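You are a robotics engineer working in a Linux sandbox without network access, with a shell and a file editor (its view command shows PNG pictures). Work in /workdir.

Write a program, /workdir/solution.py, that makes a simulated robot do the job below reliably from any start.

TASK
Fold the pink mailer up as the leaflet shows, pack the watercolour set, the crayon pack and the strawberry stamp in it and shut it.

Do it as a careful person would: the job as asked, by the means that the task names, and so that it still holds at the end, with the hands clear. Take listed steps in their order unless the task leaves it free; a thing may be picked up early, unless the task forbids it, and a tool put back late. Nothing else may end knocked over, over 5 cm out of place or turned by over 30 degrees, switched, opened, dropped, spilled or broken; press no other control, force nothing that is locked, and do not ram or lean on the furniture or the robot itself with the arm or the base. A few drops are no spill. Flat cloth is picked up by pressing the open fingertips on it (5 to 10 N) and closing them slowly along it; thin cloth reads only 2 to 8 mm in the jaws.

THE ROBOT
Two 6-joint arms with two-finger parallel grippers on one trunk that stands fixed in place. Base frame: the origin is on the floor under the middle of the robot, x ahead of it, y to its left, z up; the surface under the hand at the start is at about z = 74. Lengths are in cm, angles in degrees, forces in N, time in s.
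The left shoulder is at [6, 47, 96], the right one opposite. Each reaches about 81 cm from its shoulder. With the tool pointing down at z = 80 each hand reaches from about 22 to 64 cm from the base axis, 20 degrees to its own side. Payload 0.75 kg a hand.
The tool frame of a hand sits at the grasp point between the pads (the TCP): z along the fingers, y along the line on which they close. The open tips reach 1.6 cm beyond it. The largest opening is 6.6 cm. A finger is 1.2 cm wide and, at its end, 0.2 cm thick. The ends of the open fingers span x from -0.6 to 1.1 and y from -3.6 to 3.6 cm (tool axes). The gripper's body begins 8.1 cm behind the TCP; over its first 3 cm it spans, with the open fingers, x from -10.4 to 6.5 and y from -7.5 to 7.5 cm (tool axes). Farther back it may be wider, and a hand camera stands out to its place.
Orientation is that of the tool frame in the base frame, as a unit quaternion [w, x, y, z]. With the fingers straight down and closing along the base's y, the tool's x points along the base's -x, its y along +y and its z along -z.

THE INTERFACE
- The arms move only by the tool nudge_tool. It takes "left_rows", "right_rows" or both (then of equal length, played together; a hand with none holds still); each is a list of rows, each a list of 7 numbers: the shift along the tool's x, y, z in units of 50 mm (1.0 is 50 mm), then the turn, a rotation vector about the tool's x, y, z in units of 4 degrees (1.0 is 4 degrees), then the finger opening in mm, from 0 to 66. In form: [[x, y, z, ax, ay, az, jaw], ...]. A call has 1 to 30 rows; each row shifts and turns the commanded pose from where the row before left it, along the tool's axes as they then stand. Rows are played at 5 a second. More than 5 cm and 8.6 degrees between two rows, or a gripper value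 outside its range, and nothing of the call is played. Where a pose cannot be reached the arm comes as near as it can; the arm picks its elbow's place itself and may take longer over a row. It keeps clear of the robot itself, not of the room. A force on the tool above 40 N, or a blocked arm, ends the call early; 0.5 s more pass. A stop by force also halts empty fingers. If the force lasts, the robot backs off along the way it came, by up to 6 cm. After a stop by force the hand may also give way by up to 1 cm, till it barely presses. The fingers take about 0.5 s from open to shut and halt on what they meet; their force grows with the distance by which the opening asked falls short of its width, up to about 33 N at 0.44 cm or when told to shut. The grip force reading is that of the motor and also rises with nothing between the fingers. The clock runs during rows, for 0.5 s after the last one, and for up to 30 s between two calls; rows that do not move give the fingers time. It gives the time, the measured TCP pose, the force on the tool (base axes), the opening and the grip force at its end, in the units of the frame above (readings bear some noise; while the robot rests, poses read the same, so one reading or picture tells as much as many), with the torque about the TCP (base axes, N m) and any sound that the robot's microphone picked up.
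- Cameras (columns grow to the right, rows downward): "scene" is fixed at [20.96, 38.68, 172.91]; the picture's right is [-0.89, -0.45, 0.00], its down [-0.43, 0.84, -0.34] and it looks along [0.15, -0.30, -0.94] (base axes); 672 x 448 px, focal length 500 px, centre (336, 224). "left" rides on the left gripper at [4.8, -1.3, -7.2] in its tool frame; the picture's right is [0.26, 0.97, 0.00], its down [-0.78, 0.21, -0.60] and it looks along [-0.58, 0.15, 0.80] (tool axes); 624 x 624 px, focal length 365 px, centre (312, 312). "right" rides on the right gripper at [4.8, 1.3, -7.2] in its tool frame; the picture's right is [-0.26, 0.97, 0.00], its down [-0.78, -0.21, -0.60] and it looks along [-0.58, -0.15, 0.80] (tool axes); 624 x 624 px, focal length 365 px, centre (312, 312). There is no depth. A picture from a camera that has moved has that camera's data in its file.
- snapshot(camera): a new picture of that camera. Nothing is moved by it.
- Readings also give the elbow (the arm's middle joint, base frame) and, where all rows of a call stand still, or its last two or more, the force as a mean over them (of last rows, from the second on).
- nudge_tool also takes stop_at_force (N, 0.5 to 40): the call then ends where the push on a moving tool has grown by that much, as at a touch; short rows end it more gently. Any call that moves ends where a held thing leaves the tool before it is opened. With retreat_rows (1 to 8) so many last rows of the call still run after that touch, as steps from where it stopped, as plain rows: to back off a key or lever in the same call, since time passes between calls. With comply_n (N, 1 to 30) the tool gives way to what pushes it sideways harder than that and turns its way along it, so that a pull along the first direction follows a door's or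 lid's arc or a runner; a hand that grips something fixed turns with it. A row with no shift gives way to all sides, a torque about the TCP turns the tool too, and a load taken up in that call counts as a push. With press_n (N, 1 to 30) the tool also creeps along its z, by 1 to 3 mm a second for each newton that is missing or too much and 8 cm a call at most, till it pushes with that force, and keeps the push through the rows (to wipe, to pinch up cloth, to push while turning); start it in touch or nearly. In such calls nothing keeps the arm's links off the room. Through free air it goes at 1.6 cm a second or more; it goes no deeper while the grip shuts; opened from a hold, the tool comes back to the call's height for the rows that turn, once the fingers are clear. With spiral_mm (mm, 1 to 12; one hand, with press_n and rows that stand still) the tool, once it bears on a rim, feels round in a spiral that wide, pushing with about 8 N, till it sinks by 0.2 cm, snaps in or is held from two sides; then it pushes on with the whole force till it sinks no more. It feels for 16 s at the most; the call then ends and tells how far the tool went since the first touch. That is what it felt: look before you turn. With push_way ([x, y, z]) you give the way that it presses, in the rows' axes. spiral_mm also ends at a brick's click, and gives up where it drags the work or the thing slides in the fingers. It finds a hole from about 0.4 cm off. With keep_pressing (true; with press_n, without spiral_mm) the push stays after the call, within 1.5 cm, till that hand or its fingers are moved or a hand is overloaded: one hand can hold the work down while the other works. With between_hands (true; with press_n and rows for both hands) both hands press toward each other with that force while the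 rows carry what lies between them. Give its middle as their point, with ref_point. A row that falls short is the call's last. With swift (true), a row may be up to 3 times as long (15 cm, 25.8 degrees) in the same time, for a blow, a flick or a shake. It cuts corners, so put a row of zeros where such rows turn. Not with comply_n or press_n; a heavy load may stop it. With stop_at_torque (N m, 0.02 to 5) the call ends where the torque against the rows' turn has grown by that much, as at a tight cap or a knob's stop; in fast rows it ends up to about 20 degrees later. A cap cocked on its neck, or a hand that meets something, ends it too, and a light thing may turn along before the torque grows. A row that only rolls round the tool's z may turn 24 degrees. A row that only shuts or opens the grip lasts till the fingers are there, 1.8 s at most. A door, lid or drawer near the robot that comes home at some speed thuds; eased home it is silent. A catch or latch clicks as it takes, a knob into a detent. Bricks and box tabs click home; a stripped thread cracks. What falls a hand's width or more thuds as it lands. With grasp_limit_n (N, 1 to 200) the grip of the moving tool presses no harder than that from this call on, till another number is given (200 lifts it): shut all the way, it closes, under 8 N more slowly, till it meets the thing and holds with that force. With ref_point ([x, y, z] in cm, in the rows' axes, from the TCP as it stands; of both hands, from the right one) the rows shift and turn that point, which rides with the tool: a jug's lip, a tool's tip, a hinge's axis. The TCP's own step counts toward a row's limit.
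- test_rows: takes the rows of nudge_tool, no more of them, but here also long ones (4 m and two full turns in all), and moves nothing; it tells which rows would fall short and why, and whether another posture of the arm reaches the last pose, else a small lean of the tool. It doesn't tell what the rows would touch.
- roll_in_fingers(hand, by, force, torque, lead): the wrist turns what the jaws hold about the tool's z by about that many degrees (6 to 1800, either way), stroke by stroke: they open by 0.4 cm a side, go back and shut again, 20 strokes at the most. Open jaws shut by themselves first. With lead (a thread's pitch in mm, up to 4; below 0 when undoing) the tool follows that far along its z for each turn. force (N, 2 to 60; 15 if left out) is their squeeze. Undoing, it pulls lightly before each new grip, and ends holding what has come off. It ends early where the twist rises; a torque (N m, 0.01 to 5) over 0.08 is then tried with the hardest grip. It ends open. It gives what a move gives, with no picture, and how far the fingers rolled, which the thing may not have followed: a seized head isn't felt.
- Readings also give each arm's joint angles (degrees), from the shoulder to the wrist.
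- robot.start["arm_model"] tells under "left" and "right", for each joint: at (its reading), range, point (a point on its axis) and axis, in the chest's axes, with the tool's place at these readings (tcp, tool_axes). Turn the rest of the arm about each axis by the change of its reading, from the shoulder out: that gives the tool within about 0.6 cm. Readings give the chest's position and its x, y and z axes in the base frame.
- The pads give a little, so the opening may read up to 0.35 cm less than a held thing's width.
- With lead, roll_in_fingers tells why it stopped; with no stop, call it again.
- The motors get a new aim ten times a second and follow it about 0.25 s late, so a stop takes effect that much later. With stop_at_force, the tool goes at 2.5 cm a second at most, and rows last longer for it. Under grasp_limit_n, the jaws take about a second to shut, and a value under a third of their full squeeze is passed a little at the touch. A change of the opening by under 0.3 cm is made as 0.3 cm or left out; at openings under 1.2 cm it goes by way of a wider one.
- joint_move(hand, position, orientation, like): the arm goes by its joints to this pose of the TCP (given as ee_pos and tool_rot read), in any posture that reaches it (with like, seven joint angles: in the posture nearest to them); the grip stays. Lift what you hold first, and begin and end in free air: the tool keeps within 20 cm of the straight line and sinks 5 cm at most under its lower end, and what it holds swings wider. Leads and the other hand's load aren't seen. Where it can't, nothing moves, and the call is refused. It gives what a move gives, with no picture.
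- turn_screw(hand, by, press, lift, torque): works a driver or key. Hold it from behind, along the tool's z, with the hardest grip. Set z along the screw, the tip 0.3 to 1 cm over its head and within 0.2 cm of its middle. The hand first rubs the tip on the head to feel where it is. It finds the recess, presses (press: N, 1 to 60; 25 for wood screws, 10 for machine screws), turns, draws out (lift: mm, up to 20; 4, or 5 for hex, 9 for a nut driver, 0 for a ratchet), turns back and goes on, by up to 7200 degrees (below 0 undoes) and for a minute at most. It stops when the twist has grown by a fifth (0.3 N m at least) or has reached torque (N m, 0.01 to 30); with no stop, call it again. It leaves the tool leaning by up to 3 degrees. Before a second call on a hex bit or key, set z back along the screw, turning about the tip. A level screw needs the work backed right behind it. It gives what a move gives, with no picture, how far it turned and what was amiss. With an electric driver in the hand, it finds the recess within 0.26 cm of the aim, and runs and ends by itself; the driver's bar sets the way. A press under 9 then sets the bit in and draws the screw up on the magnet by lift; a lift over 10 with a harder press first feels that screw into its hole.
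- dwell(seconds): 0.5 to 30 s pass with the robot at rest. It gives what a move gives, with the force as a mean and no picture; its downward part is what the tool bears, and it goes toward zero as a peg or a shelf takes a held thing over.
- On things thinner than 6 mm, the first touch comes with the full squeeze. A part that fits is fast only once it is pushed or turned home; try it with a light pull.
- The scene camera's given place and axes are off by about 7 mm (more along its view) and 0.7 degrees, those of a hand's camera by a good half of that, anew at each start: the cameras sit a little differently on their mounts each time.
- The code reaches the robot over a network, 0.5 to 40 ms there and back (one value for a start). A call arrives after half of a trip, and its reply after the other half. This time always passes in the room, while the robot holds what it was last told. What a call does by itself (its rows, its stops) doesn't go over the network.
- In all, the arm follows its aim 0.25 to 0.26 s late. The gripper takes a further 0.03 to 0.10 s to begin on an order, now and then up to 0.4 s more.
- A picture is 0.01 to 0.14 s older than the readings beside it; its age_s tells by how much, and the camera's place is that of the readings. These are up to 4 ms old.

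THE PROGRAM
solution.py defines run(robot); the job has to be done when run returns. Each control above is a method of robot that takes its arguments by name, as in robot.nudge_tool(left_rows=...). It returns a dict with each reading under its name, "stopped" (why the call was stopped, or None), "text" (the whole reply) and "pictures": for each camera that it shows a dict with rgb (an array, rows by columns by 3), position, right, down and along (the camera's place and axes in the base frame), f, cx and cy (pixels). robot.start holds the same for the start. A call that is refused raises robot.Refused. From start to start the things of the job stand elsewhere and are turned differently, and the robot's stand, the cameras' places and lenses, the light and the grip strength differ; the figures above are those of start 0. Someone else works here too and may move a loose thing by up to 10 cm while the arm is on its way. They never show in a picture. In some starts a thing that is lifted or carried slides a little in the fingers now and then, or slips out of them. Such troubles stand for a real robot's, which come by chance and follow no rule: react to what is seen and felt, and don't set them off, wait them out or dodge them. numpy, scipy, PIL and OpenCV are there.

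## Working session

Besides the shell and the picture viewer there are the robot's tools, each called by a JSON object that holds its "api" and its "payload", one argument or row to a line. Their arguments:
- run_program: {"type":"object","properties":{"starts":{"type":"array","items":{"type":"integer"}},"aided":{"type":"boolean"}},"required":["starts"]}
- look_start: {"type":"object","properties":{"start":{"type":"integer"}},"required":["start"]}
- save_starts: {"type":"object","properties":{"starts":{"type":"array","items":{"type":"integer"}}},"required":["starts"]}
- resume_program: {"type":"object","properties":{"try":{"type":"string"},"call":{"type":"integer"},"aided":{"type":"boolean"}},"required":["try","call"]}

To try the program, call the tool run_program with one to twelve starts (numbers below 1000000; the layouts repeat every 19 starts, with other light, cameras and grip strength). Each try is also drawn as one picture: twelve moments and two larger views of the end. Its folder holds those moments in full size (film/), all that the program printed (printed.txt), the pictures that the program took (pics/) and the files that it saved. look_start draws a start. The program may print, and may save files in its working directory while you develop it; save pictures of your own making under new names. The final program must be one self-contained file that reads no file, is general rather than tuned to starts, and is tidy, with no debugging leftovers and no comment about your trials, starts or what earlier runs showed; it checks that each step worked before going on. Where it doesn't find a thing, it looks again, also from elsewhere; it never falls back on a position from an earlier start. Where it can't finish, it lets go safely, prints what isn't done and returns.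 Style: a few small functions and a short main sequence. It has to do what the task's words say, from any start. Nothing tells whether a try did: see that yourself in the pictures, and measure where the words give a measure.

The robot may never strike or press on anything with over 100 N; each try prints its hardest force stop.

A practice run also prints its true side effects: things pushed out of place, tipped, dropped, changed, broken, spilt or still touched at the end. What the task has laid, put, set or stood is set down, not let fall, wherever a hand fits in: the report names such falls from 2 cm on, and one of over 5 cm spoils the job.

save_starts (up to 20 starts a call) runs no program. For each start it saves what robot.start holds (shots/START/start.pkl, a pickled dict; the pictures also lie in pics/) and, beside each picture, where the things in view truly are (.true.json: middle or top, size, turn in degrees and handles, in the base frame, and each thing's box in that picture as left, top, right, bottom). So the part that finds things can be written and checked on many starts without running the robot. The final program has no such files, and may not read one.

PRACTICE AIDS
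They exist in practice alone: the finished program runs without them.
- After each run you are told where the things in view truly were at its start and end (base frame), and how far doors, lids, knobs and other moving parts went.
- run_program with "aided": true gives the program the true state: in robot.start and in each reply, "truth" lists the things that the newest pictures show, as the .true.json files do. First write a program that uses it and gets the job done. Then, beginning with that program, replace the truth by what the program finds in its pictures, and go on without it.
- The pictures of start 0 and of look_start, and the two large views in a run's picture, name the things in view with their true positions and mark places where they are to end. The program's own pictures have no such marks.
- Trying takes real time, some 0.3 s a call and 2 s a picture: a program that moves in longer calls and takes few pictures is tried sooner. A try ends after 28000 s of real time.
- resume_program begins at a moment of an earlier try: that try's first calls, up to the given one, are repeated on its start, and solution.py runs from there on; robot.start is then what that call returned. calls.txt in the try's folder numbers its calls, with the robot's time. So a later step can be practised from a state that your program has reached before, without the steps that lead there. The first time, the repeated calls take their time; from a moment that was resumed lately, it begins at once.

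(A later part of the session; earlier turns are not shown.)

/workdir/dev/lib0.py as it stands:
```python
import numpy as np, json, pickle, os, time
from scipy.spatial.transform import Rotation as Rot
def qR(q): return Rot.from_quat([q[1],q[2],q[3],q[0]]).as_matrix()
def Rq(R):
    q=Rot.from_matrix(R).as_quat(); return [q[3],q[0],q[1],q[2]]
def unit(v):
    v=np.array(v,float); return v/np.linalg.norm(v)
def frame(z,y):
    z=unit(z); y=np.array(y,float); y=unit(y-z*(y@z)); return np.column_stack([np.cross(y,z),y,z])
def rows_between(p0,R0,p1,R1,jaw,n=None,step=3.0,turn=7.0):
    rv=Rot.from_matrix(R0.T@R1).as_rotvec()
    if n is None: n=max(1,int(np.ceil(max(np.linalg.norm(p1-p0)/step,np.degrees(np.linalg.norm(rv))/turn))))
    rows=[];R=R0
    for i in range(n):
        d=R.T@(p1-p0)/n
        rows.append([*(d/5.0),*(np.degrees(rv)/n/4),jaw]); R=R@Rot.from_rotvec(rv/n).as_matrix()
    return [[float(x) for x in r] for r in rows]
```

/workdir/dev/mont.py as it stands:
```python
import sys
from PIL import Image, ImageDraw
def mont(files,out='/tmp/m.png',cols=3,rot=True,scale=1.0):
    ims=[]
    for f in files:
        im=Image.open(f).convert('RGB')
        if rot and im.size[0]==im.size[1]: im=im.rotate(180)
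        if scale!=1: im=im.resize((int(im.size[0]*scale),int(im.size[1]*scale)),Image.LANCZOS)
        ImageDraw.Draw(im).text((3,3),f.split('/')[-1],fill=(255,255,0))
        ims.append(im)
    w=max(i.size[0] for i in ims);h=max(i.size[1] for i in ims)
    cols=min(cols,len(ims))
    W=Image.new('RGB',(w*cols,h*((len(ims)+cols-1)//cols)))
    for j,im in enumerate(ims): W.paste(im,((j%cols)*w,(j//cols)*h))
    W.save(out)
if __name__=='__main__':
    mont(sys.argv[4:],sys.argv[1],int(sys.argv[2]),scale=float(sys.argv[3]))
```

View /tmp/m.png

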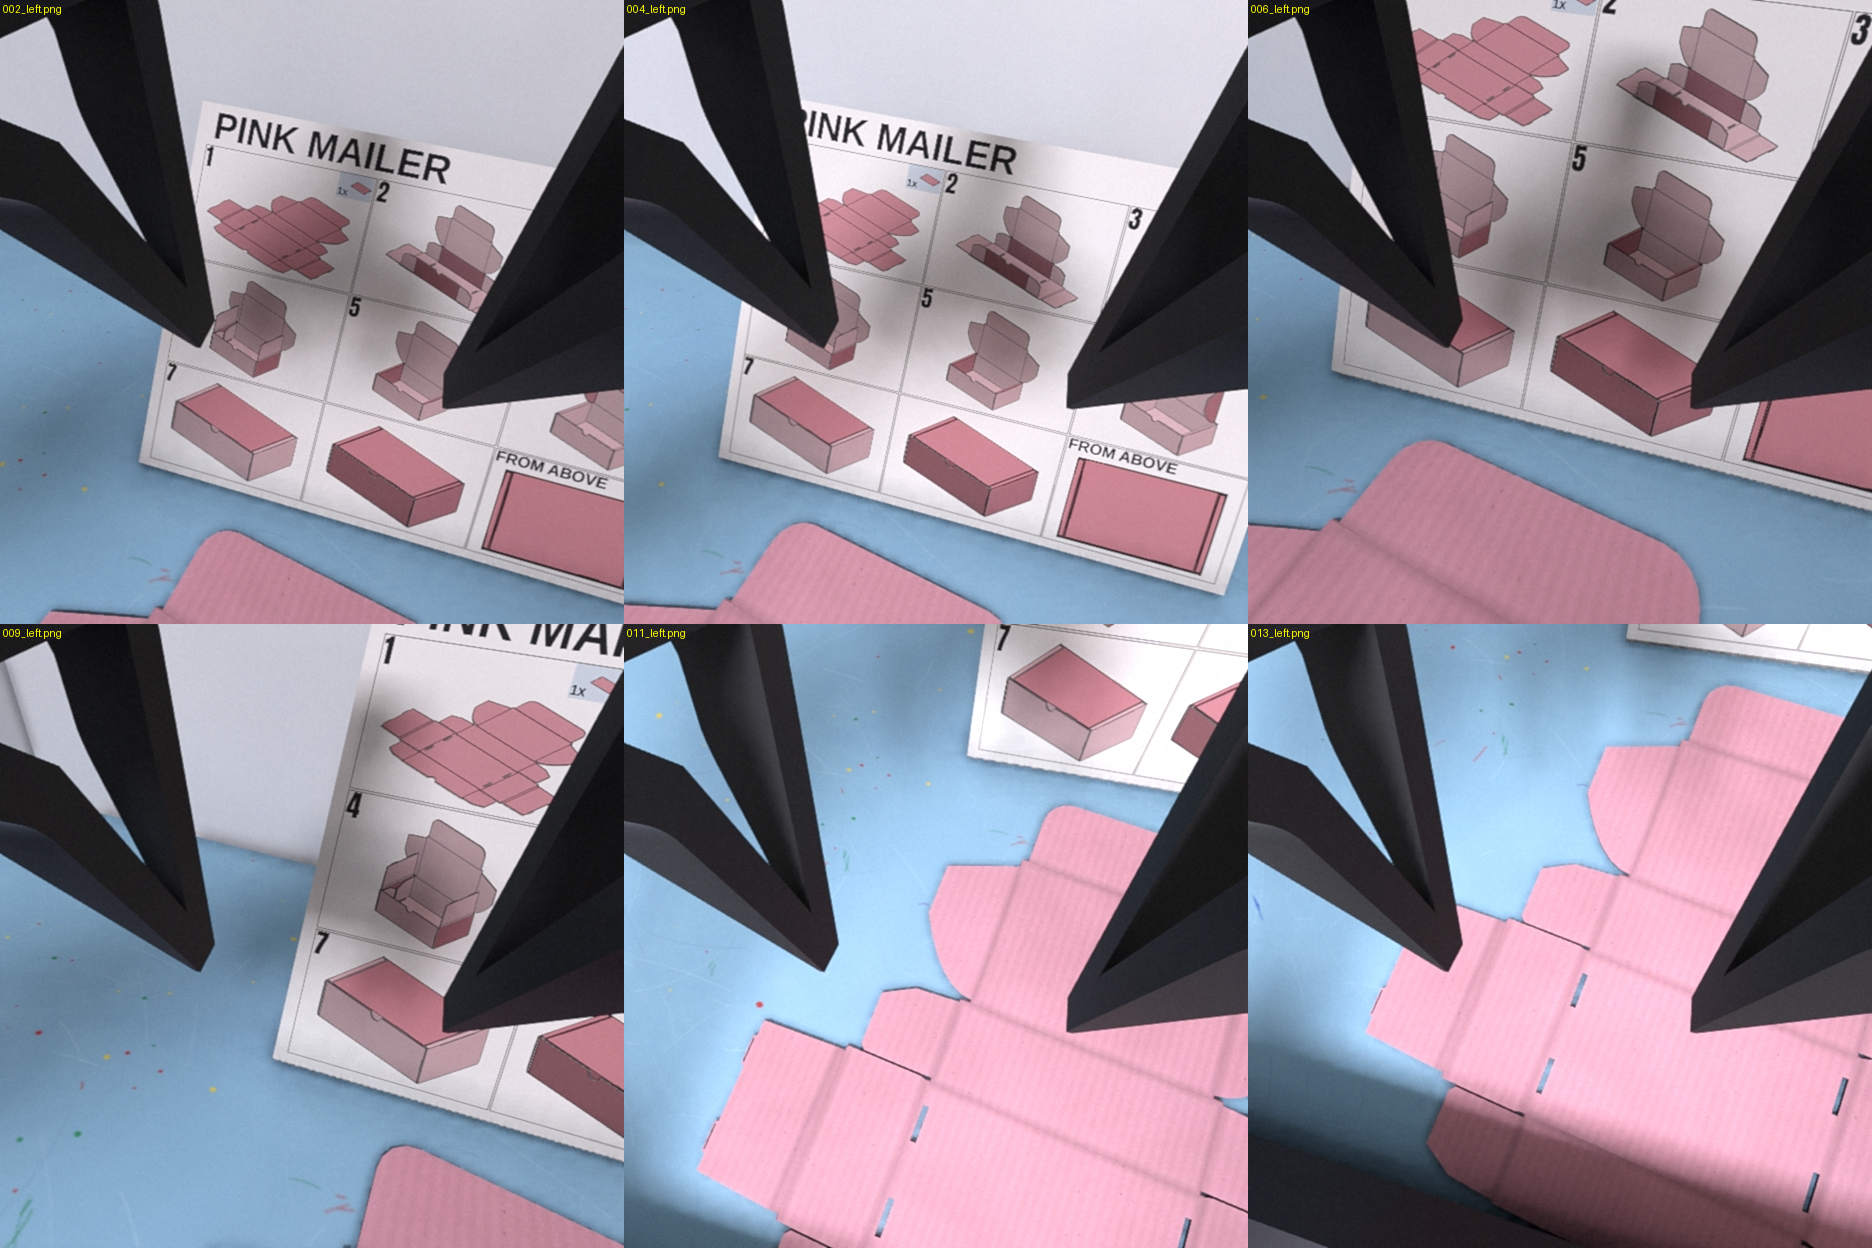

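View /tmp/m2.png

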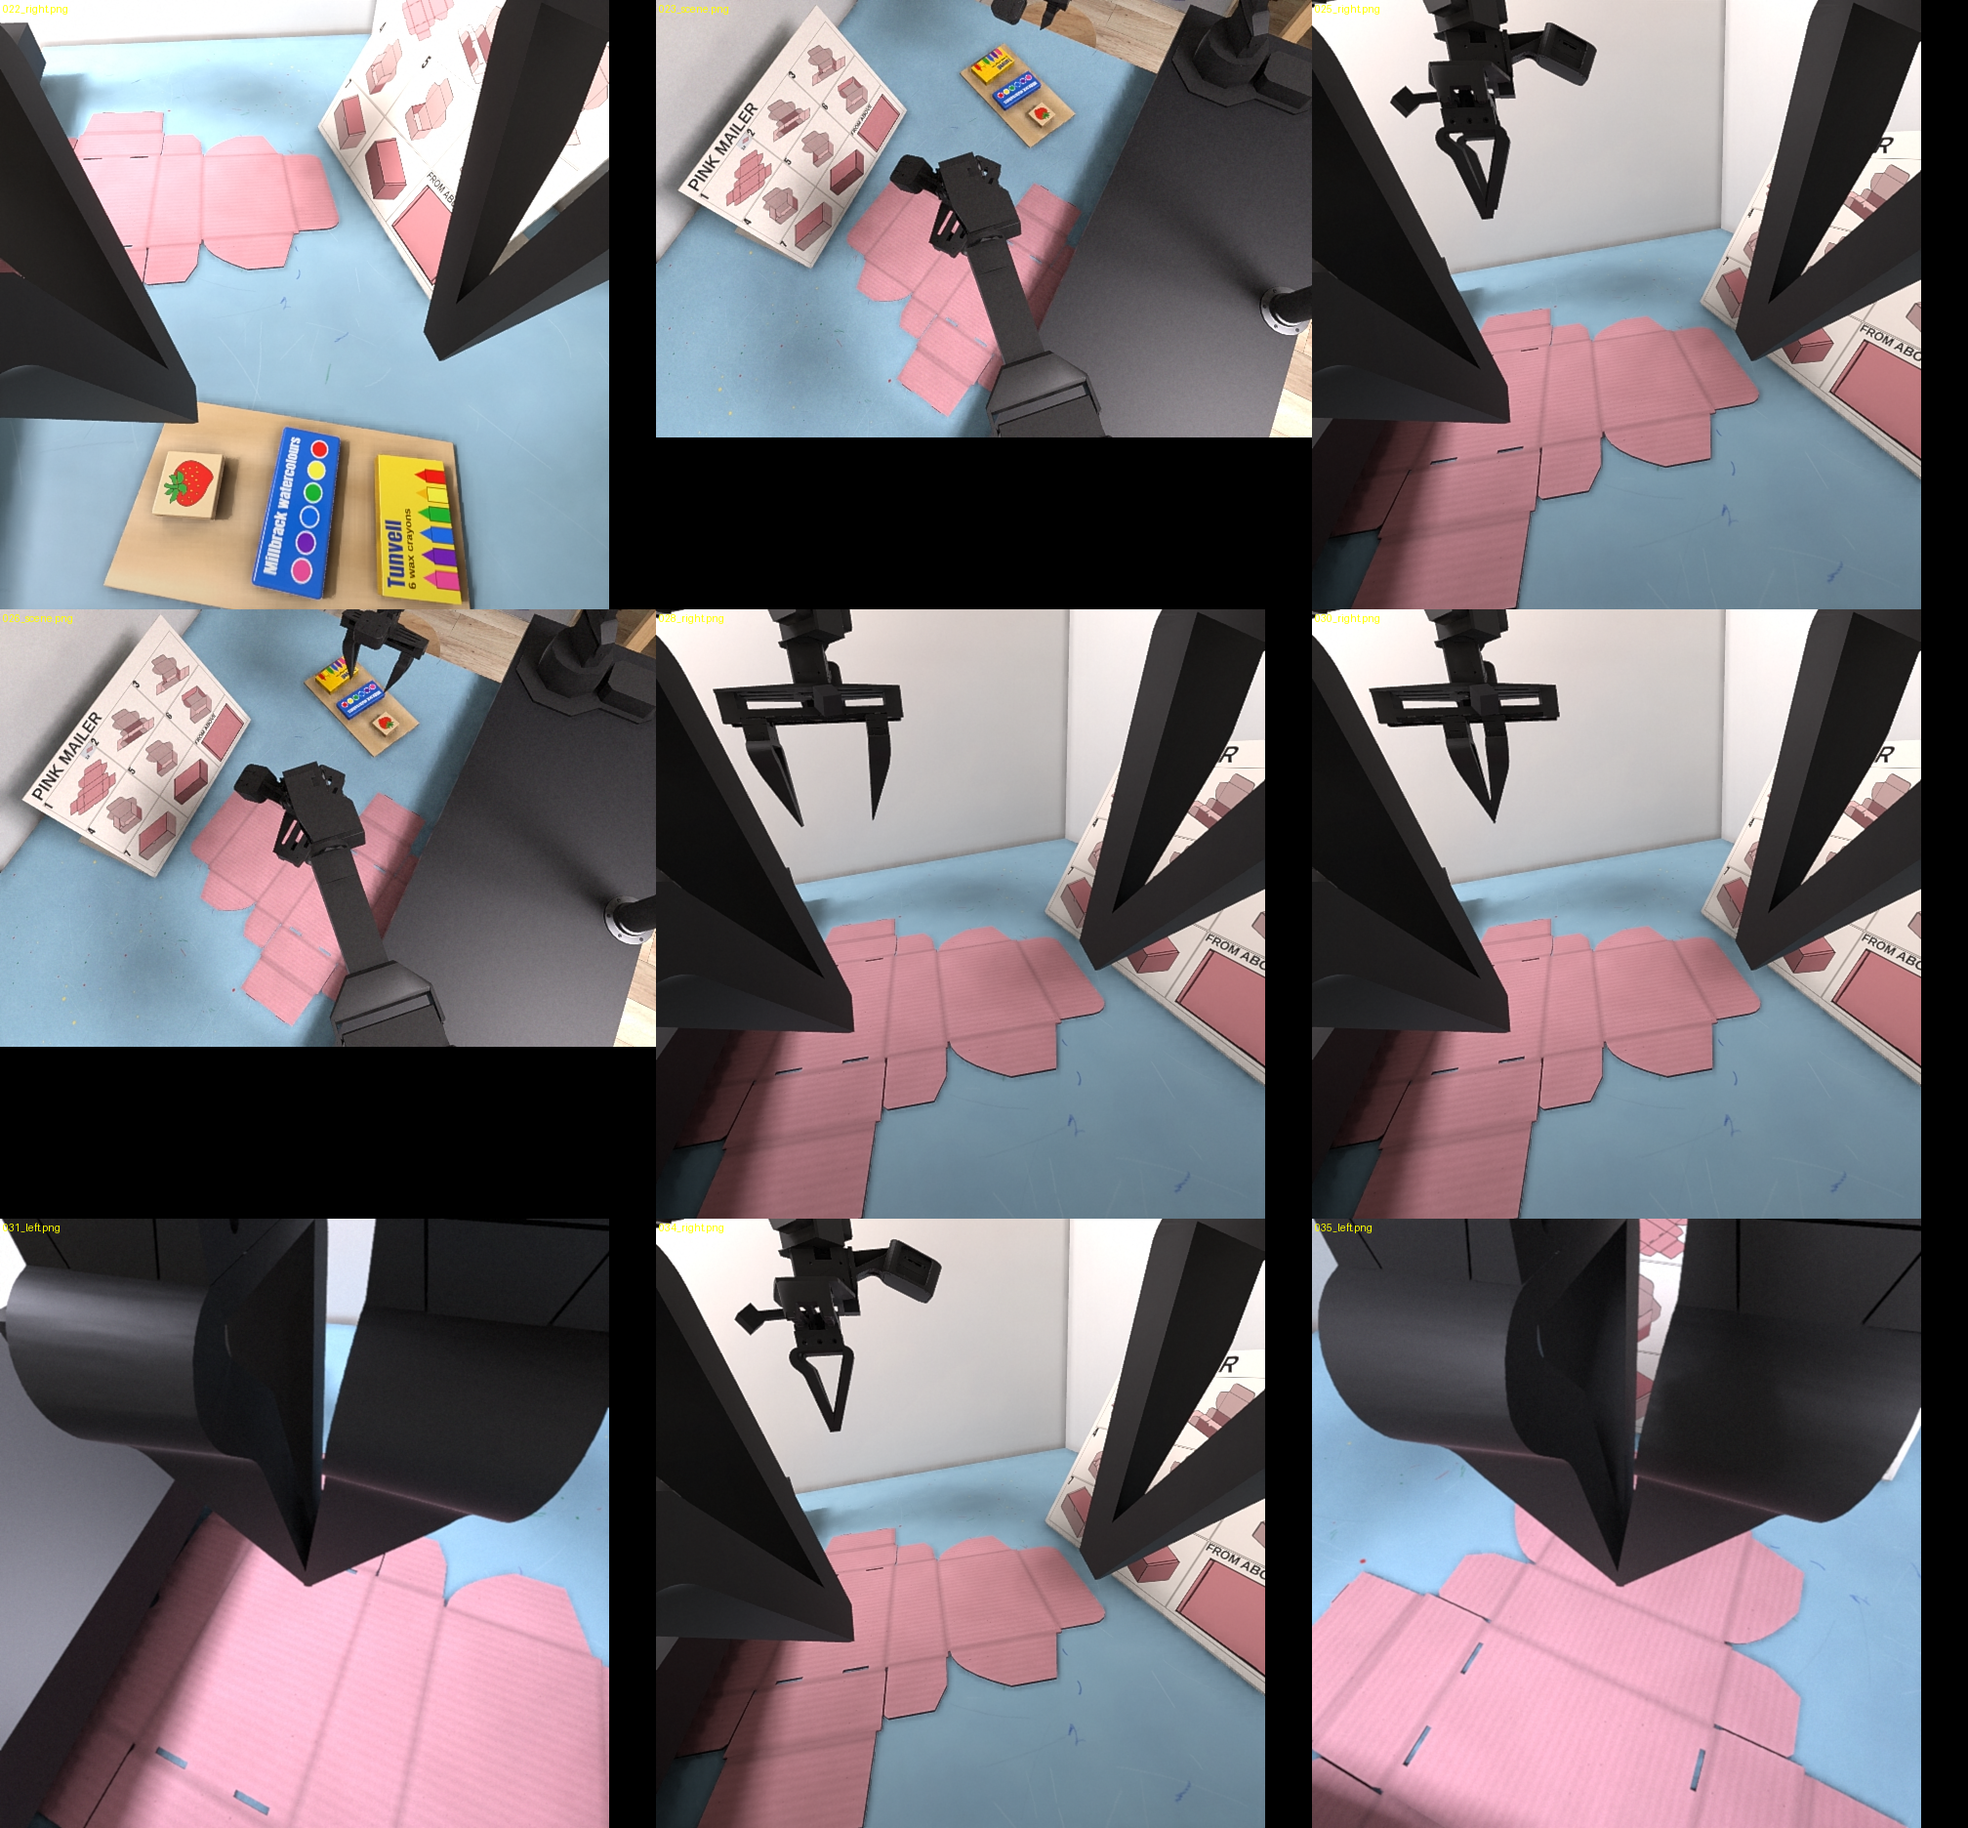

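```bash
cd /workdir; cat > dev/geo1.py <<'EOF'
import json,pickle,numpy as np,cv2
D={}
for i in range(19):
    T={}
    for c in ['scene','left','right']:
        for t in json.load(open(f'shots/{i}/pics/000_{c}.true.json'))['things']: T[t['name']]=t
    m=T['pink mailer']; c=np.array(m['centre'])
    a=np.radians(m['yaw']+90)
    if 'pink mailer lid' in T:
        d=np.array(T['pink mailer lid']['centre'])-c; a=np.arctan2(d[1],d[0])
    R=np.array([[np.cos(a),-np.sin(a),0],[np.sin(a),np.cos(a),0],[0,0,1]])
    for n,t in T.items():
        if 'pivot' in t:
            D.setdefault(n,[]).append(np.r_[R.T@(np.array(t['centre'])-c),R.T@(np.array(t['pivot'])-c),R.T@(np.array(t.get('handles',[c])[0])-c)])
np.set_printoptions(precision=2,suppress=True,linewidth=200)
for n,v in sorted(D.items()): print(n[12:].ljust(18),len(v),np.mean(v,0)[[0,1,3,4,6,7]])
# ortho views
def ortho(p,z,x0=0,x1=100,y0=-70,y1=70,s=4):
    X,Y=np.meshgrid(np.linspace(x1,x0,int((x1-x0)*s)),np.linspace(y1,y0,int((y1-y0)*s)),indexing='ij')
    P=np.stack([X,Y,np.full_like(X,z)],-1)-p['position']
    d=P@p['along']
    return cv2.remap(p['rgb'],(p['cx']+p['f']*(P@p['right'])/d).astype('f4'),(p['cy']+p['f']*(P@p['down'])/d).astype('f4'),cv2.INTER_LINEAR)
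ims=[]
for i in range(19):
    s=pickle.load(open(f'shots/{i}/start.pkl','rb'))
    im=ortho(s['pictures']['scene'],74,s=3).copy()
    for x in range(0,101,10): cv2.line(im,(0,(100-x)*3),(420,(100-x)*3),(0,255,0) if x==50 else (90,90,90),1)
    for y in range(-70,71,10): cv2.line(im,((70-y)*3,0),((70-y)*3,300),(0,255,0) if y==0 else (90,90,90),1)
    cv2.putText(im,str(i),(5,20),0,0.7,(255,255,0),2)
    ims.append(im)
ims.append(ims[0]*0)
cv2.imwrite('/tmp/m.png',np.vstack([np.hstack(ims[k:k+4]) for k in range(0,20,4)])[...,::-1])
EOF
python3 dev/geo1.py
```

```text
back wall          19 [10.07  0.01  6.65  0.01  0.    0.  ]
front wall         19 [-10.02  -0.    -6.64   0.01   0.     0.  ]
left back ear      13 [ 9.92 13.5  10.14 10.51  9.5  15.96]
left front ear     6 [ -9.9   13.52 -10.1   10.53  -9.5   15.98]
left inner wall    3 [-0.07 21.71 -0.06 18.37 -0.06 24.27]
left lid wing      2 [20.07 12.3  19.82  9.72 21.47 14.78]
left outer wall    16 [-0.01 14.26  0.01 10.83  0.    0.  ]
left wall top      7 [-0.01 18.    0.02 17.66  0.    0.  ]
lid                13 [19.94  0.   13.45  0.01  0.    0.  ]
right back ear     17 [  9.93 -13.48  10.14 -10.49   9.53 -15.93]
right front ear    14 [ -9.89 -13.52 -10.1  -10.5   -9.49 -15.94]
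right inner wall   17 [  0.03 -21.66   0.03 -18.31   0.03 -24.24]
right lid wing     11 [ 20.07 -12.24  19.8   -9.67  21.45 -14.79]
right outer wall   19 [  0.02 -14.24   0.01 -10.82   0.     0.  ]
right wall top     17 [  0.02 -17.97   0.03 -17.63   0.     0.  ]
```

View /tmp/m.png

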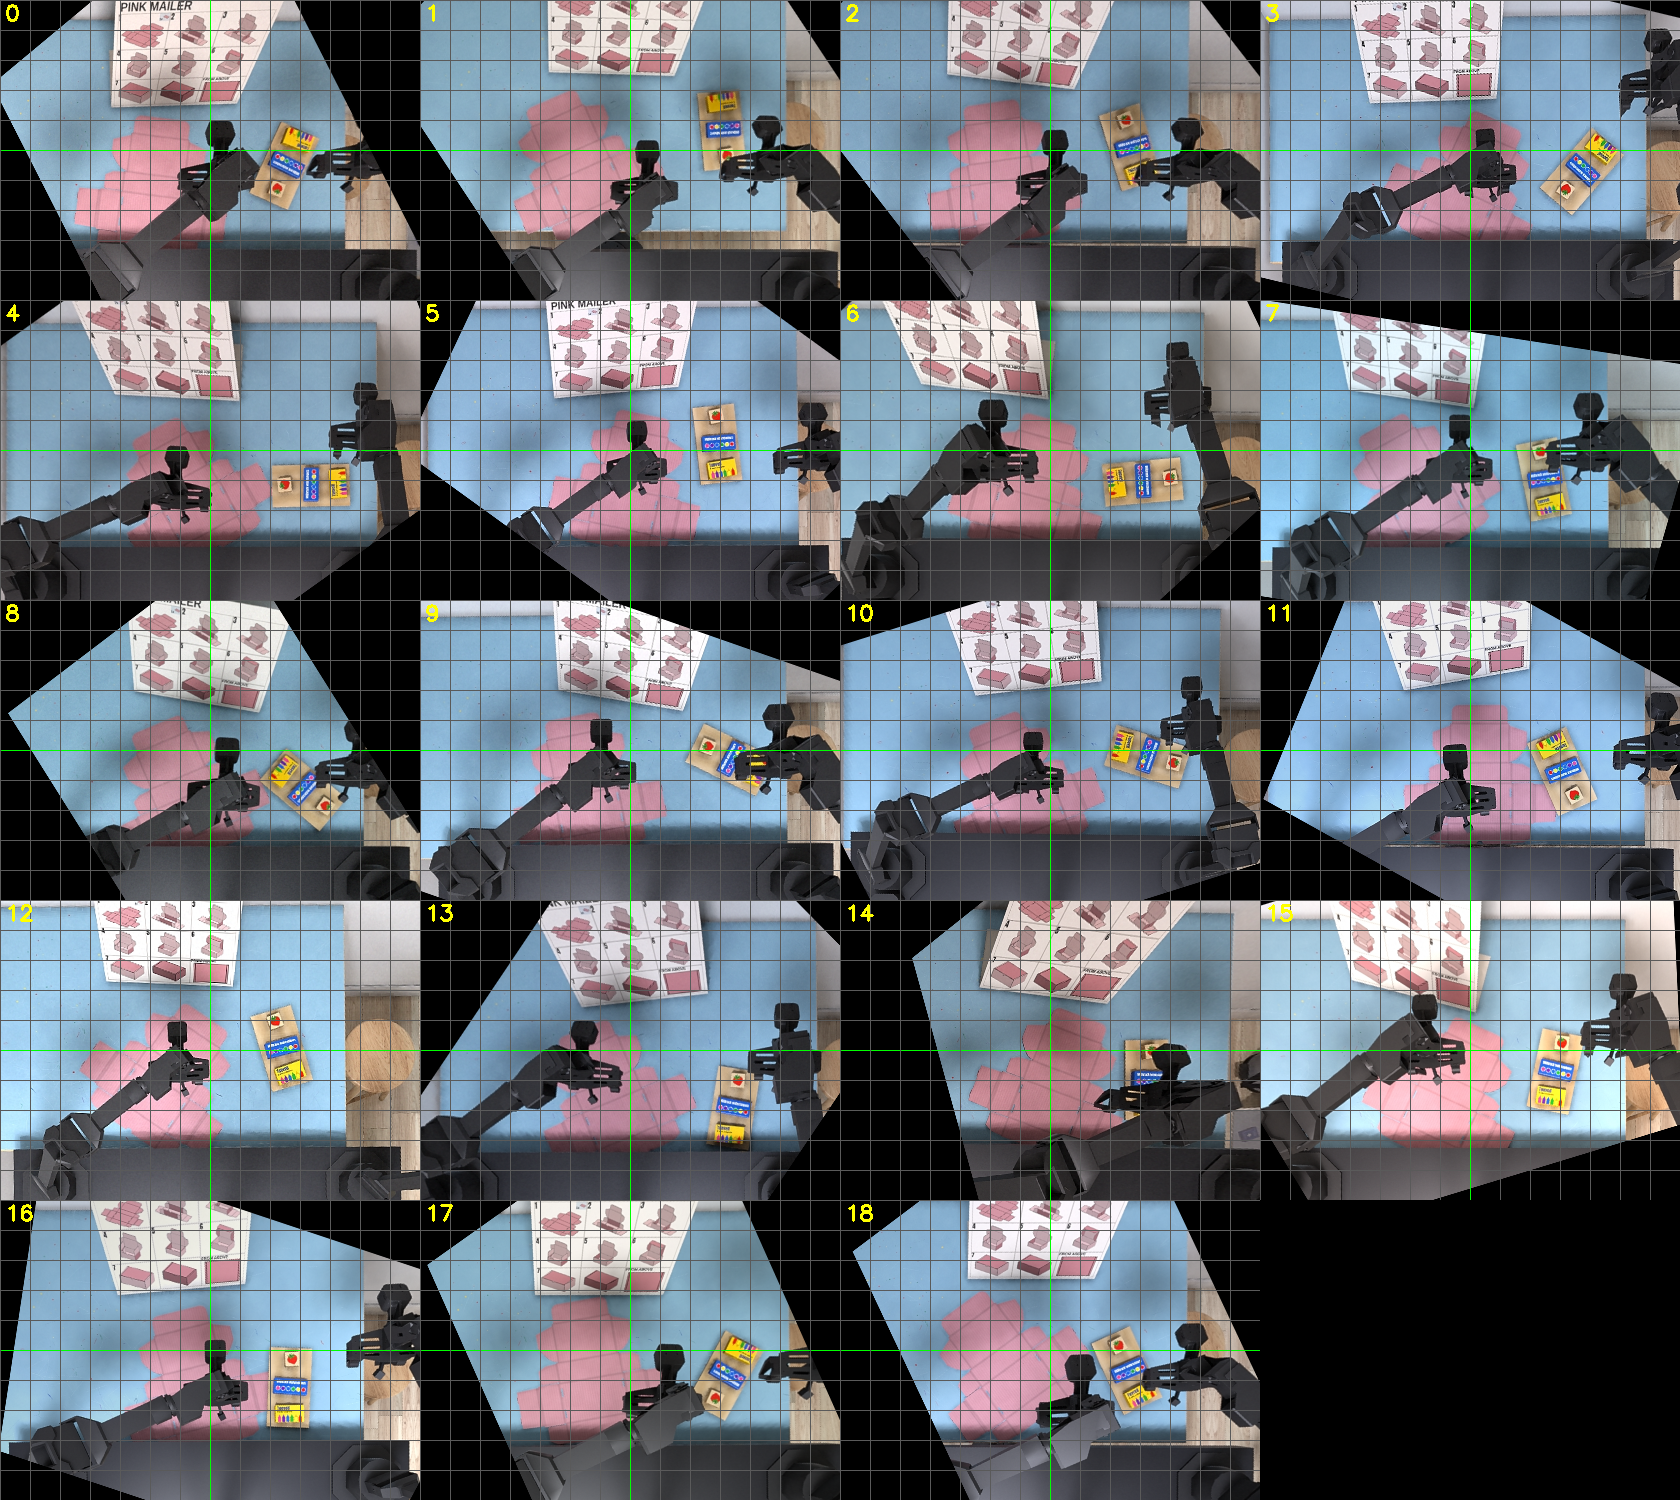

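```bash
cd /workdir; cat > dev/kin.py <<'EOF'
import numpy as np
from scipy.spatial.transform import Rotation as Rot
SIDE={'left':1,'right':-1}
UPPER,BEND,FORE,HAND=30.59,11.23,30.0,19.98
def rot(axis,deg): return Rot.from_rotvec(np.array(axis,float)*np.radians(deg)).as_matrix()
X,Y,Z=np.eye(3)
TOOL0=np.array([[0,0,1],[0,1,0],[-1,0,0.]])
def fk(hand,q):
    s=SIDE[hand]
    R=rot(Z,-s*q[0]); p=np.array([6,47*s,96.])
    p=p+R@rot(Y,q[1]+BEND)@Z*UPPER
    R=R@rot(Y,q[1]+q[2]-90); p=p+R@X*FORE
    R=R@rot(X,-s*q[3])@rot(Y,q[4])@rot(X,-s*q[5])
    return p+R@X*HAND,R@TOOL0
def ik(hand,p,R,near=None):
    s=SIDE[hand]
    w=p-R[:,2]*HAND-np.array([6,47*s,96.])
    az=np.degrees(np.arctan2(w[1],w[0])); d=np.linalg.norm(w)
    if d>UPPER+FORE-0.01: return None
    a=np.degrees(np.arctan2(np.hypot(w[0],w[1]),w[2])-np.arccos((d*d+UPPER**2-FORE**2)/(2*d*UPPER)))
    b=180-np.degrees(np.arccos((UPPER**2+FORE**2-d*d)/(2*UPPER*FORE)))
    q1,q2=a-BEND,b+BEND
    M=(rot(Z,az)@rot(Y,q1+q2-90)).T@R@TOOL0.T
    e=Rot.from_matrix(M).as_euler('XYX',degrees=True)
    return np.array([-s*az,q1,q2,-s*e[0],e[1],-s*e[2]])
EOF
cat > /tmp/t.py <<'EOF'
import sys;sys.path.insert(0,'dev')
from kin import *
from lib0 import *
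np.set_printoptions(precision=2,suppress=True,linewidth=200)
log=pickle.load(open('runs/003_start0/log.pkl','rb'))
for c,r,p in log[::2]:
  for h in SIDE:
    q=np.delete(r[h+'_joint angles'],2)
    pp,R=fk(h,q); Rm=qR(r[h+'_tool_rot'])
    print(h,pp-r[h+'_ee_pos'],np.degrees(Rot.from_matrix(R.T@Rm).as_rotvec()), ik(h,np.array(r[h+'_ee_pos']),Rm)-q)
EOF
python3 /tmp/t.py
```

```text
left [ 0.02 -0.   -0.  ] [-0.02 -0.09 -0.13] [ 0.03 -0.14  0.26 -0.07 -0.18  0.19]
right [-0.04 -0.    0.01] [ 0.06 -0.01  0.08] [-0.01  0.08 -0.11 -0.06  0.06  0.07]
left [-0.    0.07  0.01] [-0.03 -0.08 -0.04] [ 0.08  0.09 -0.14 -0.09  0.02  0.13]
right [ 0.   -0.05 -0.  ] [ 0.06 -0.01 -0.02] [ 0.07  0.08 -0.13 -0.06  0.08  0.05]
left [ 0.01 -0.02  0.02] [-0.07 -0.06 -0.04] [ 0.02 -0.05  0.1  -0.09 -0.09  0.02]
right [-0.    0.01  0.04] [-0.02 -0.01 -0.03] [-0.02 -0.01  0.09  0.01 -0.1  -0.05]
left [-0.02  0.03 -0.  ] [-0.06 -0.08 -0.07] [ 0.07 -0.01 -0.02 -0.04 -0.04  0.14]
right [-0.    0.01  0.04] [-0.02 -0.01  0.07] [-0.02 -0.01  0.09  0.01 -0.1   0.05]
left [ 0.02 -0.01 -0.05] [ 0.07 -0.04  0.  ] [ 0.   -0.1   0.05  0.02 -0.03  0.  ]
right [-0.04 -0.02  0.04] [-0.09 -0.08  0.07] [-0.03  0.    0.07  0.01 -0.19  0.04]
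left [-0.05 -0.01  0.01] [ 0.07  0.01 -0.13] [-0.08  0.03 -0.01  0.05 -0.05  0.04]
right [ 0.03 -0.01  0.05] [-0.11  0.12  0.04] [ 0.05  0.06 -0.   -0.05  0.09  0.09]
left [-0.04 -0.01 -0.01] [ 0.06  0.01 -0.01] [-0.07  0.01 -0.03  0.05 -0.02 -0.06]
right [-0.01  0.02 -0.01] [ 0.02 -0.04  0.14] [-0.04 -0.03  0.04  0.04 -0.02  0.08]
left [ 0.01 -0.03 -0.  ] [-0.06 -0.11 -0.08] [-0.01  0.03 -0.05 -0.04  0.14  0.08]
right [-0.    0.03  0.07] [-0.04  0.07  0.08] [-0.03  0.04  0.05 -0.03 -0.01  0.03]
left [-0.01  0.02  0.04] [ 0.04 -0.08 -0.  ] [ 0.03  0.    0.08 -0.03 -0.16  0.03]
right [-0.    0.01 -0.01] [0.04 0.02 0.04] [ 0.   -0.03  0.01 -0.04 -0.02  0.06]
```

```bash
cd /workdir; cat dev/lib0.py dev/kin.py > solution.py; cat >> solution.py <<'EOF'
def run(robot):
    s=robot.start
    st={h:[np.array(s[h+'_ee_pos']),qR(s[h+'_tool_rot'])] for h in ('left','right')}
    log=[]
    def go(h,p,R,jaw=66,snap=()):
        p=np.array(p,float)
        rows=rows_between(st[h][0],st[h][1],p,R,jaw)
        for i in range(0,len(rows),30): r=robot.nudge_tool(**{h+'_rows':rows[i:i+30]})
        r0=r
        r=robot.dwell(seconds=0.5)
        st[h]=[p,R]
        log.append((h,p,R,r0,r,{c:robot.snapshot(camera=c)['pictures'][c] for c in snap}))
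    rng=np.random.default_rng(1)
    def ok(h,p,R):
        for t in np.linspace(0,1,8):
            pp=st[h][0]+(p-st[h][0])*t; RR=st[h][1]@Rot.from_rotvec(Rot.from_matrix(st[h][1].T@R).as_rotvec()*t).as_matrix()
            q=ik(h,pp,RR)
            if q is None or q[1]>66 or q[2]<16 or abs(q[3])>100 or not 15<q[4]<120 or abs(q[5])>165: return False
        return True
    D=frame([0,0,-1],[0,1,0])
    go('right',[38,-42,100],D)
    for h in ('left','right'):
        sg=SIDE[h]; n=0
        while n<22:
            p=np.array([rng.uniform(31,45),sg*rng.uniform(-8,18),rng.uniform(79,92)])
            t=rng.uniform(0,45); a=rng.uniform(0,360)
            R=rot([np.cos(np.radians(a)),np.sin(np.radians(a)),0],t)@rot(Z,rng.uniform(-150,150))@D
            if (p-R[:,2]*18)[0]<31 or not ok(h,p,R): continue
            # camera must look at the blank
            al=R@np.array([-0.58,0.15*sg,0.8]); c=p+R@np.array([4.8,-1.3*sg,-7.2])
            if al[2]>-0.5: continue
            hit=c+al*(74-c[2])/al[2]
            if abs(hit[0]-35)>12 or abs(hit[1]+2)>18: continue
            go(h,p,R,66,[h]); n+=1
            if n%5==0:
                for k in range(4):
                    go(h,p+rng.normal(0,0.5,3),R)
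        go(h,st[h][0]+[0,sg*8,8],st[h][1])
        go(h,[38,42*sg,100],D,66,['scene'])
    pickle.dump(log,open('log.pkl','wb'))
EOF
```

```text
(no output)
```

{"api": "run_program", "payload": {
  "starts": [11]
}}

```text
start 11: the program ran to its end; ended at 229 s after 208 calls; force stops 0; side effects: none; picture: runs/004_start11/film.png
truly, at the start (base frame, cm): pink mailer middle [32.0, -2.1, 74.2], turned -90.0 degrees; watercolour set middle [42.5, -29.1, 75.7], turned 112.0 degrees; pink mailer inside top [32.4, -2.1, 74.3], turned -90.0 degrees; crayon pack middle [50.6, -25.6, 75.8], turned 117.0 degrees; strawberry stamp middle [34.5, -32.6, 75.8], turned 119.0 degrees; pink mailer front wall middle [22.0, -2.1, 74.2], turned to 0.0 degrees (shut 90.0, open 0.0); prize board middle [42.5, -29.1, 74.5], turned 114.0 degrees; pink mailer left outer wall middle [31.9, 12.2, 74.2], turned to 0.0 degrees (shut 90.0, open 0.0); pink mailer left front ear middle [22.0, 11.4, 74.2], turned to -0.0 degrees (shut 90.0, open 0.0); pink mailer back wall middle [42.1, -2.0, 74.1], turned to 0.0 degrees (shut 90.0, open 0.0); pink mailer left wall top middle [31.9, 15.9, 74.2], turned to -0.0 degrees (shut 90.0, open 0.0); pink mailer right inner wall middle [32.1, -23.7, 74.2], turned to -0.0 degrees (shut 90.0, open 0.0); pink mailer left back ear middle [41.9, 11.5, 74.1], turned to 0.0 degrees (shut 90.0, open 0.0); pink mailer right outer wall middle [32.0, -16.3, 74.2], turned to 0.0 degrees (shut 90.0, open 0.0); pink mailer right front ear middle [22.1, -15.6, 74.2], turned to -0.0 degrees (shut 90.0, open 0.0); pink mailer left inner wall middle [31.9, 19.6, 74.2], turned to -0.0 degrees (shut 90.0, open 0.0)
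truly, at the end (base frame, cm): pink mailer middle [32.0, -2.1, 74.2], turned -90.0 degrees; watercolour set middle [42.5, -29.1, 75.7], turned 112.0 degrees; pink mailer inside top [32.4, -2.1, 74.3], turned -90.0 degrees; crayon pack middle [50.6, -25.6, 75.8], turned 117.0 degrees; strawberry stamp middle [34.5, -32.6, 75.8], turned 119.0 degrees; pink mailer left front ear middle [22.0, 11.4, 74.2], turned to -0.0 degrees (shut 90.0, open 0.0); pink mailer front wall middle [22.0, -2.1, 74.2], turned to 0.0 degrees (shut 90.0, open 0.0); pink mailer left outer wall middle [31.9, 12.2, 74.2], turned to 0.0 degrees (shut 90.0, open 0.0); pink mailer left wall top middle [31.9, 15.9, 74.2], turned to -0.0 degrees (shut 90.0, open 0.0); pink mailer left inner wall middle [31.9, 19.6, 74.2], turned to -0.0 degrees (shut 90.0, open 0.0); pink mailer left back ear middle [41.9, 11.5, 74.1], turned to 0.0 degrees (shut 90.0, open 0.0); pink mailer right inner wall middle [32.1, -23.7, 74.2], turned to -0.0 degrees (shut 90.0, open 0.0); pink mailer back wall middle [42.1, -2.0, 74.1], turned to 0.0 degrees (shut 90.0, open 0.0); pink mailer right front ear middle [22.1, -15.6, 74.2], turned to -0.0 degrees (shut 90.0, open 0.0); pink mailer right wall top middle [32.1, -20.0, 74.2], turned to -0.0 degrees (shut 90.0, open 0.0); prize board middle [42.5, -29.1, 74.5], turned 114.0 degrees
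truly, parts that move: pink mailer front wall turns from 90 (shut) to 0 (open) degrees: 0 at the start, 0 to 0 on the way, 0 at the end; pink mailer left outer wall turns from 90 (shut) to 0 (open) degrees: 0 at the start, 0 to 0 on the way, 0 at the end; pink mailer left front ear turns from 90 (shut) to 0 (open) degrees: -0 at the start, -0 to -0 on the way, -0 at the end; pink mailer back wall turns from 90 (shut) to 0 (open) degrees: 0 at the start, 0 to 0 on the way, 0 at the end; pink mailer left wall top turns from 90 (shut) to 0 (open) degrees: -0 at the start, -0 to -0 on the way, -0 at the end; pink mailer right inner wall turns from 90 (shut) to 0 (open) degrees: -0 at the start, -0 to -0 on the way, -0 at the end; pink mailer left back ear turns from 90 (shut) to 0 (open) degrees: 0 at the start, 0 to 0 on the way, 0 at the end; pink mailer right outer wall turns from 90 (shut) to 0 (open) degrees: 0 at the start, 0 to 0 on the way, 0 at the end
```

```bash
cd /workdir; cat > /tmp/t.py <<'EOF'
import sys;sys.path.insert(0,'dev')
from kin import *
from lib0 import *
np.set_printoptions(precision=2,suppress=True,linewidth=200,floatmode='fixed',sign=' ')
log=pickle.load(open('runs/004_start11/log.pkl','rb'))
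prev={}
for h,p,R,r0,r,pics in log[:42]:
    q=np.delete(r[h+'_joint angles'],2); qc=ik(h,p,R)
    q0=np.delete(r0[h+'_joint angles'],2)
    d=qc-prev.get(h,qc); prev[h]=qc
    print(h[0],'dq',np.round(d).astype(int),'\terr',qc-q,'dp',r[h+'_ee_pos']-p,'settle',np.abs(q-q0).max().round(1))
EOF
python3 /tmp/t.py; f=($(ls runs/004_start11/pics/*.png | tail -n +4)); python3 dev/mont.py /tmp/m.png 8 0.4 ${f[@]}
```

```text
r dq [ 0  0  0  0  0  0] 	err [-0.22 -1.03  0.45  0.10 -0.32 -0.12] dp [ 0.13  0.13 -0.42] settle 0.2
l dq [ 0  0  0  0  0  0] 	err [-0.13  0.56 -0.46 -0.55 -0.01  0.21] dp [-0.20 -0.19  0.36] settle 0.4
l dq [ 19  -4  -5 -30  -1  23] 	err [ 0.25 -0.98 -0.49 -0.60  0.25  0.43] dp [-0.29  0.30 -1.00] settle 0.3
l dq [  3  -6  -3  13 -30 102] 	err [ 0.20 -1.32 -0.13 -0.50  0.13  0.49] dp [-0.09  0.18 -1.40] settle 0.2
l dq [  6  16 -18  -1  23 -43] 	err [ 0.12  0.74 -0.48 -0.37  0.32 -0.11] dp [ 0.02 -0.03  0.49] settle 0.2
l dq [-18 -34  54   8 -54  70] 	err [-0.04 -1.08 -0.15 -2.37  0.18  2.04] dp [-0.32 -0.18 -0.95] settle 0.2
l dq [ 0  0  1  1 -1  0] 	err [ 0.38 -0.98 -0.06 -2.30  0.05  1.96] dp [-0.01  0.08 -0.81] settle 0.0
l dq [-1 -1  1  1  1 -1] 	err [-0.06 -0.93 -0.19 -2.20  0.54  1.75] dp [-0.24 -0.19 -0.83] settle 0.2
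l dq [ 0  1 -2  0  0  0] 	err [ 0.11  0.35 -0.96 -2.48  0.37  2.22] dp [-0.38  0.03 -0.11] settle 0.1
l dq [ 0  0  0 -1  0  1] 	err [ 0.23 -0.07 -0.87 -2.34  0.43  2.01] dp [-0.31  0.15 -0.46] settle 0.1
l dq [  21   38  -54  -36   64 -149] 	err [  17.65   38.34  -56.15  -21.36   70.13 -176.75] dp [ 7.60  6.72  9.30] settle 0.0
l dq [-19 -21  42  38 -33  22] 	err [  -0.89   16.92  -14.52   16.93   37.05 -154.33] dp [ 7.81  0.03  9.15] settle 0.0
l dq [  6  16 -30   2  30 -89] 	err [ 17.29  29.91 -50.61 -84.01  68.19 -35.39] dp [ 16.74  10.26   8.18] settle 0.3
l dq [  7   0 -12 -59  12 -19] 	err [ 34.26  29.68 -50.78 -84.32  15.25 -78.05] dp [-8.08  7.06  5.97] settle 0.2
l dq [  0  -5  17  24 -17  19] 	err [ 28.92  19.97 -29.34 -62.27  25.42 -76.19] dp [ 7.09  4.85  8.45] settle 0.2
l dq [ 0  1 -1  0  0  0] 	err [ 28.78  20.79 -30.82 -62.50  26.16 -75.66] dp [ 6.88  5.08  8.54] settle 0.0
l dq [ 0 -1  2  0 -1  0] 	err [ 28.34  19.35 -28.68 -62.42  25.45 -76.28] dp [ 7.00  4.41  8.18] settle 0.1
l dq [ 0  0  2  0 -2  1] 	err [ 28.20  18.36 -25.88 -62.37  24.12 -76.02] dp [ 7.66  3.73  8.71] settle 0.1
l dq [ 0  0 -1  0  1  0] 	err [ 28.45  18.44 -26.16 -62.18  24.64 -75.98] dp [ 7.95  3.99  8.65] settle 0.1
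l dq [-10  -1  -1  13 -17 -11] 	err [  12.94   29.10  -47.41  -29.78   30.80 -105.16] dp [-3.98 11.07  4.51] settle 0.6
l dq [  2   6 -12 -16  40  27] 	err [ 19.73  34.14 -58.16 -91.82  46.72 -62.47] dp [-2.63 -4.01  9.53] settle 0.3
l dq [  0 -22  32  37 -47 109] 	err [  13.33   19.07  -21.35    8.48   33.50 -118.47] dp [ 11.52  11.70   7.00] settle 0.0
l dq [ 8  6 -9 -5 -8  0] 	err [  27.96   13.90  -14.93   11.37   15.68 -110.20] dp [ 19.85  22.57   5.61] settle 0.3
l dq [-7  1  1 11 15 30] 	err [ 17.09  19.73 -28.93 -14.21  51.34 -90.03] dp [ 16.81  14.17   6.02] settle 0.1
l dq [ 0  1 -2  0  1  1] 	err [ 17.96  20.87 -31.76 -17.74  52.44 -86.17] dp [ 16.65  15.25   5.74] settle 0.1
l dq [-1 -1  4  1 -2 -3] 	err [ 14.13  19.72 -28.59 -15.92  52.35 -91.94] dp [ 15.37  12.36   6.28] settle 0.1
l dq [ 1  0  0  0  0  1] 	err [ 15.19  19.39 -27.35 -15.62  51.34 -91.33] dp [ 16.27  12.59   6.54] settle 0.1
l dq [ 1 -1 -1  0  1  2] 	err [ 17.20  18.80 -27.68 -15.82  50.71 -89.30] dp [ 17.01  13.72   5.74] settle 0.1
l dq [   1   16  -29  -11   30 -158] 	err [ 27.19  31.50 -57.28 -67.75  56.96 -34.85] dp [ 15.13  12.56   7.49] settle 0.3
l dq [  2  12 -35 -11   6 138] 	err [ 37.88  46.46 -88.45 -38.94  56.22 -57.16] dp [  8.81  26.86   2.18] settle 0.2
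l dq [   5  -27   44  -11  -27 -147] 	err [ 38.05  17.64 -27.20 -25.26  11.87 -80.05] dp [ 12.59  23.78   2.68] settle 0.1
l dq [ -2   7  -2   8   5 111] 	err [ 34.71  21.81 -33.46 -36.26  30.59 -69.65] dp [ 15.69  17.67   6.52] settle 0.2
l dq [  3 -13  25 -33  -8 -52] 	err [ 30.03   6.77   0.69 -59.40 -10.17 -71.70] dp [ 2.19  4.46  7.26] settle 0.2
l dq [-1  1 -1  0  0 -1] 	err [ 29.09   7.55  -2.48 -59.49  -9.09 -71.68] dp [ 0.78  4.63  6.39] settle 0.1
l dq [ 1 -2  2  0  0  1] 	err [ 29.68   6.01   2.48 -59.46 -10.58 -71.62] dp [ 2.40  3.73  7.45] settle 0.2
l dq [ 1  1 -2  0  1  0] 	err [ 30.85   5.84   2.48 -59.17 -10.44 -71.14] dp [ 3.31  4.57  7.43] settle 0.1
l dq [-1 -2  2  0  0 -1] 	err [ 29.62   4.17   3.11 -59.27 -10.61 -72.39] dp [ 2.46  3.59  6.30] settle 0.1
l dq [-22   8   5  56   2   2] 	err [ -10.06   23.74  -29.90 -130.06   58.81   -1.80] dp [ 7.18 -6.53 11.43] settle 0.9
l dq [ 10  -6   9 -36 -31  38] 	err [  3.88  11.67  -3.24 -33.70   0.30 -99.20] dp [-2.00 -4.40  8.90] settle 0.2
l dq [ -9 -17  10   2   7 -10] 	err [ -11.62    8.89    3.19  -24.70   -1.38 -124.32] dp [ -8.43 -12.40   8.85] settle 0.1
l dq [-28 -19  -3   4  28   1] 	err [ -54.92    3.97    3.15  -12.10   19.28 -164.62] dp [-17.67 -32.25   6.29] settle 0.1
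r dq [ 42  40 -35 -13  -3 -45] 	err [ 0.12 -0.02 -0.28  0.51 -0.12 -0.42] dp [ 0.10 -0.27 -0.11] settle 0.2
```

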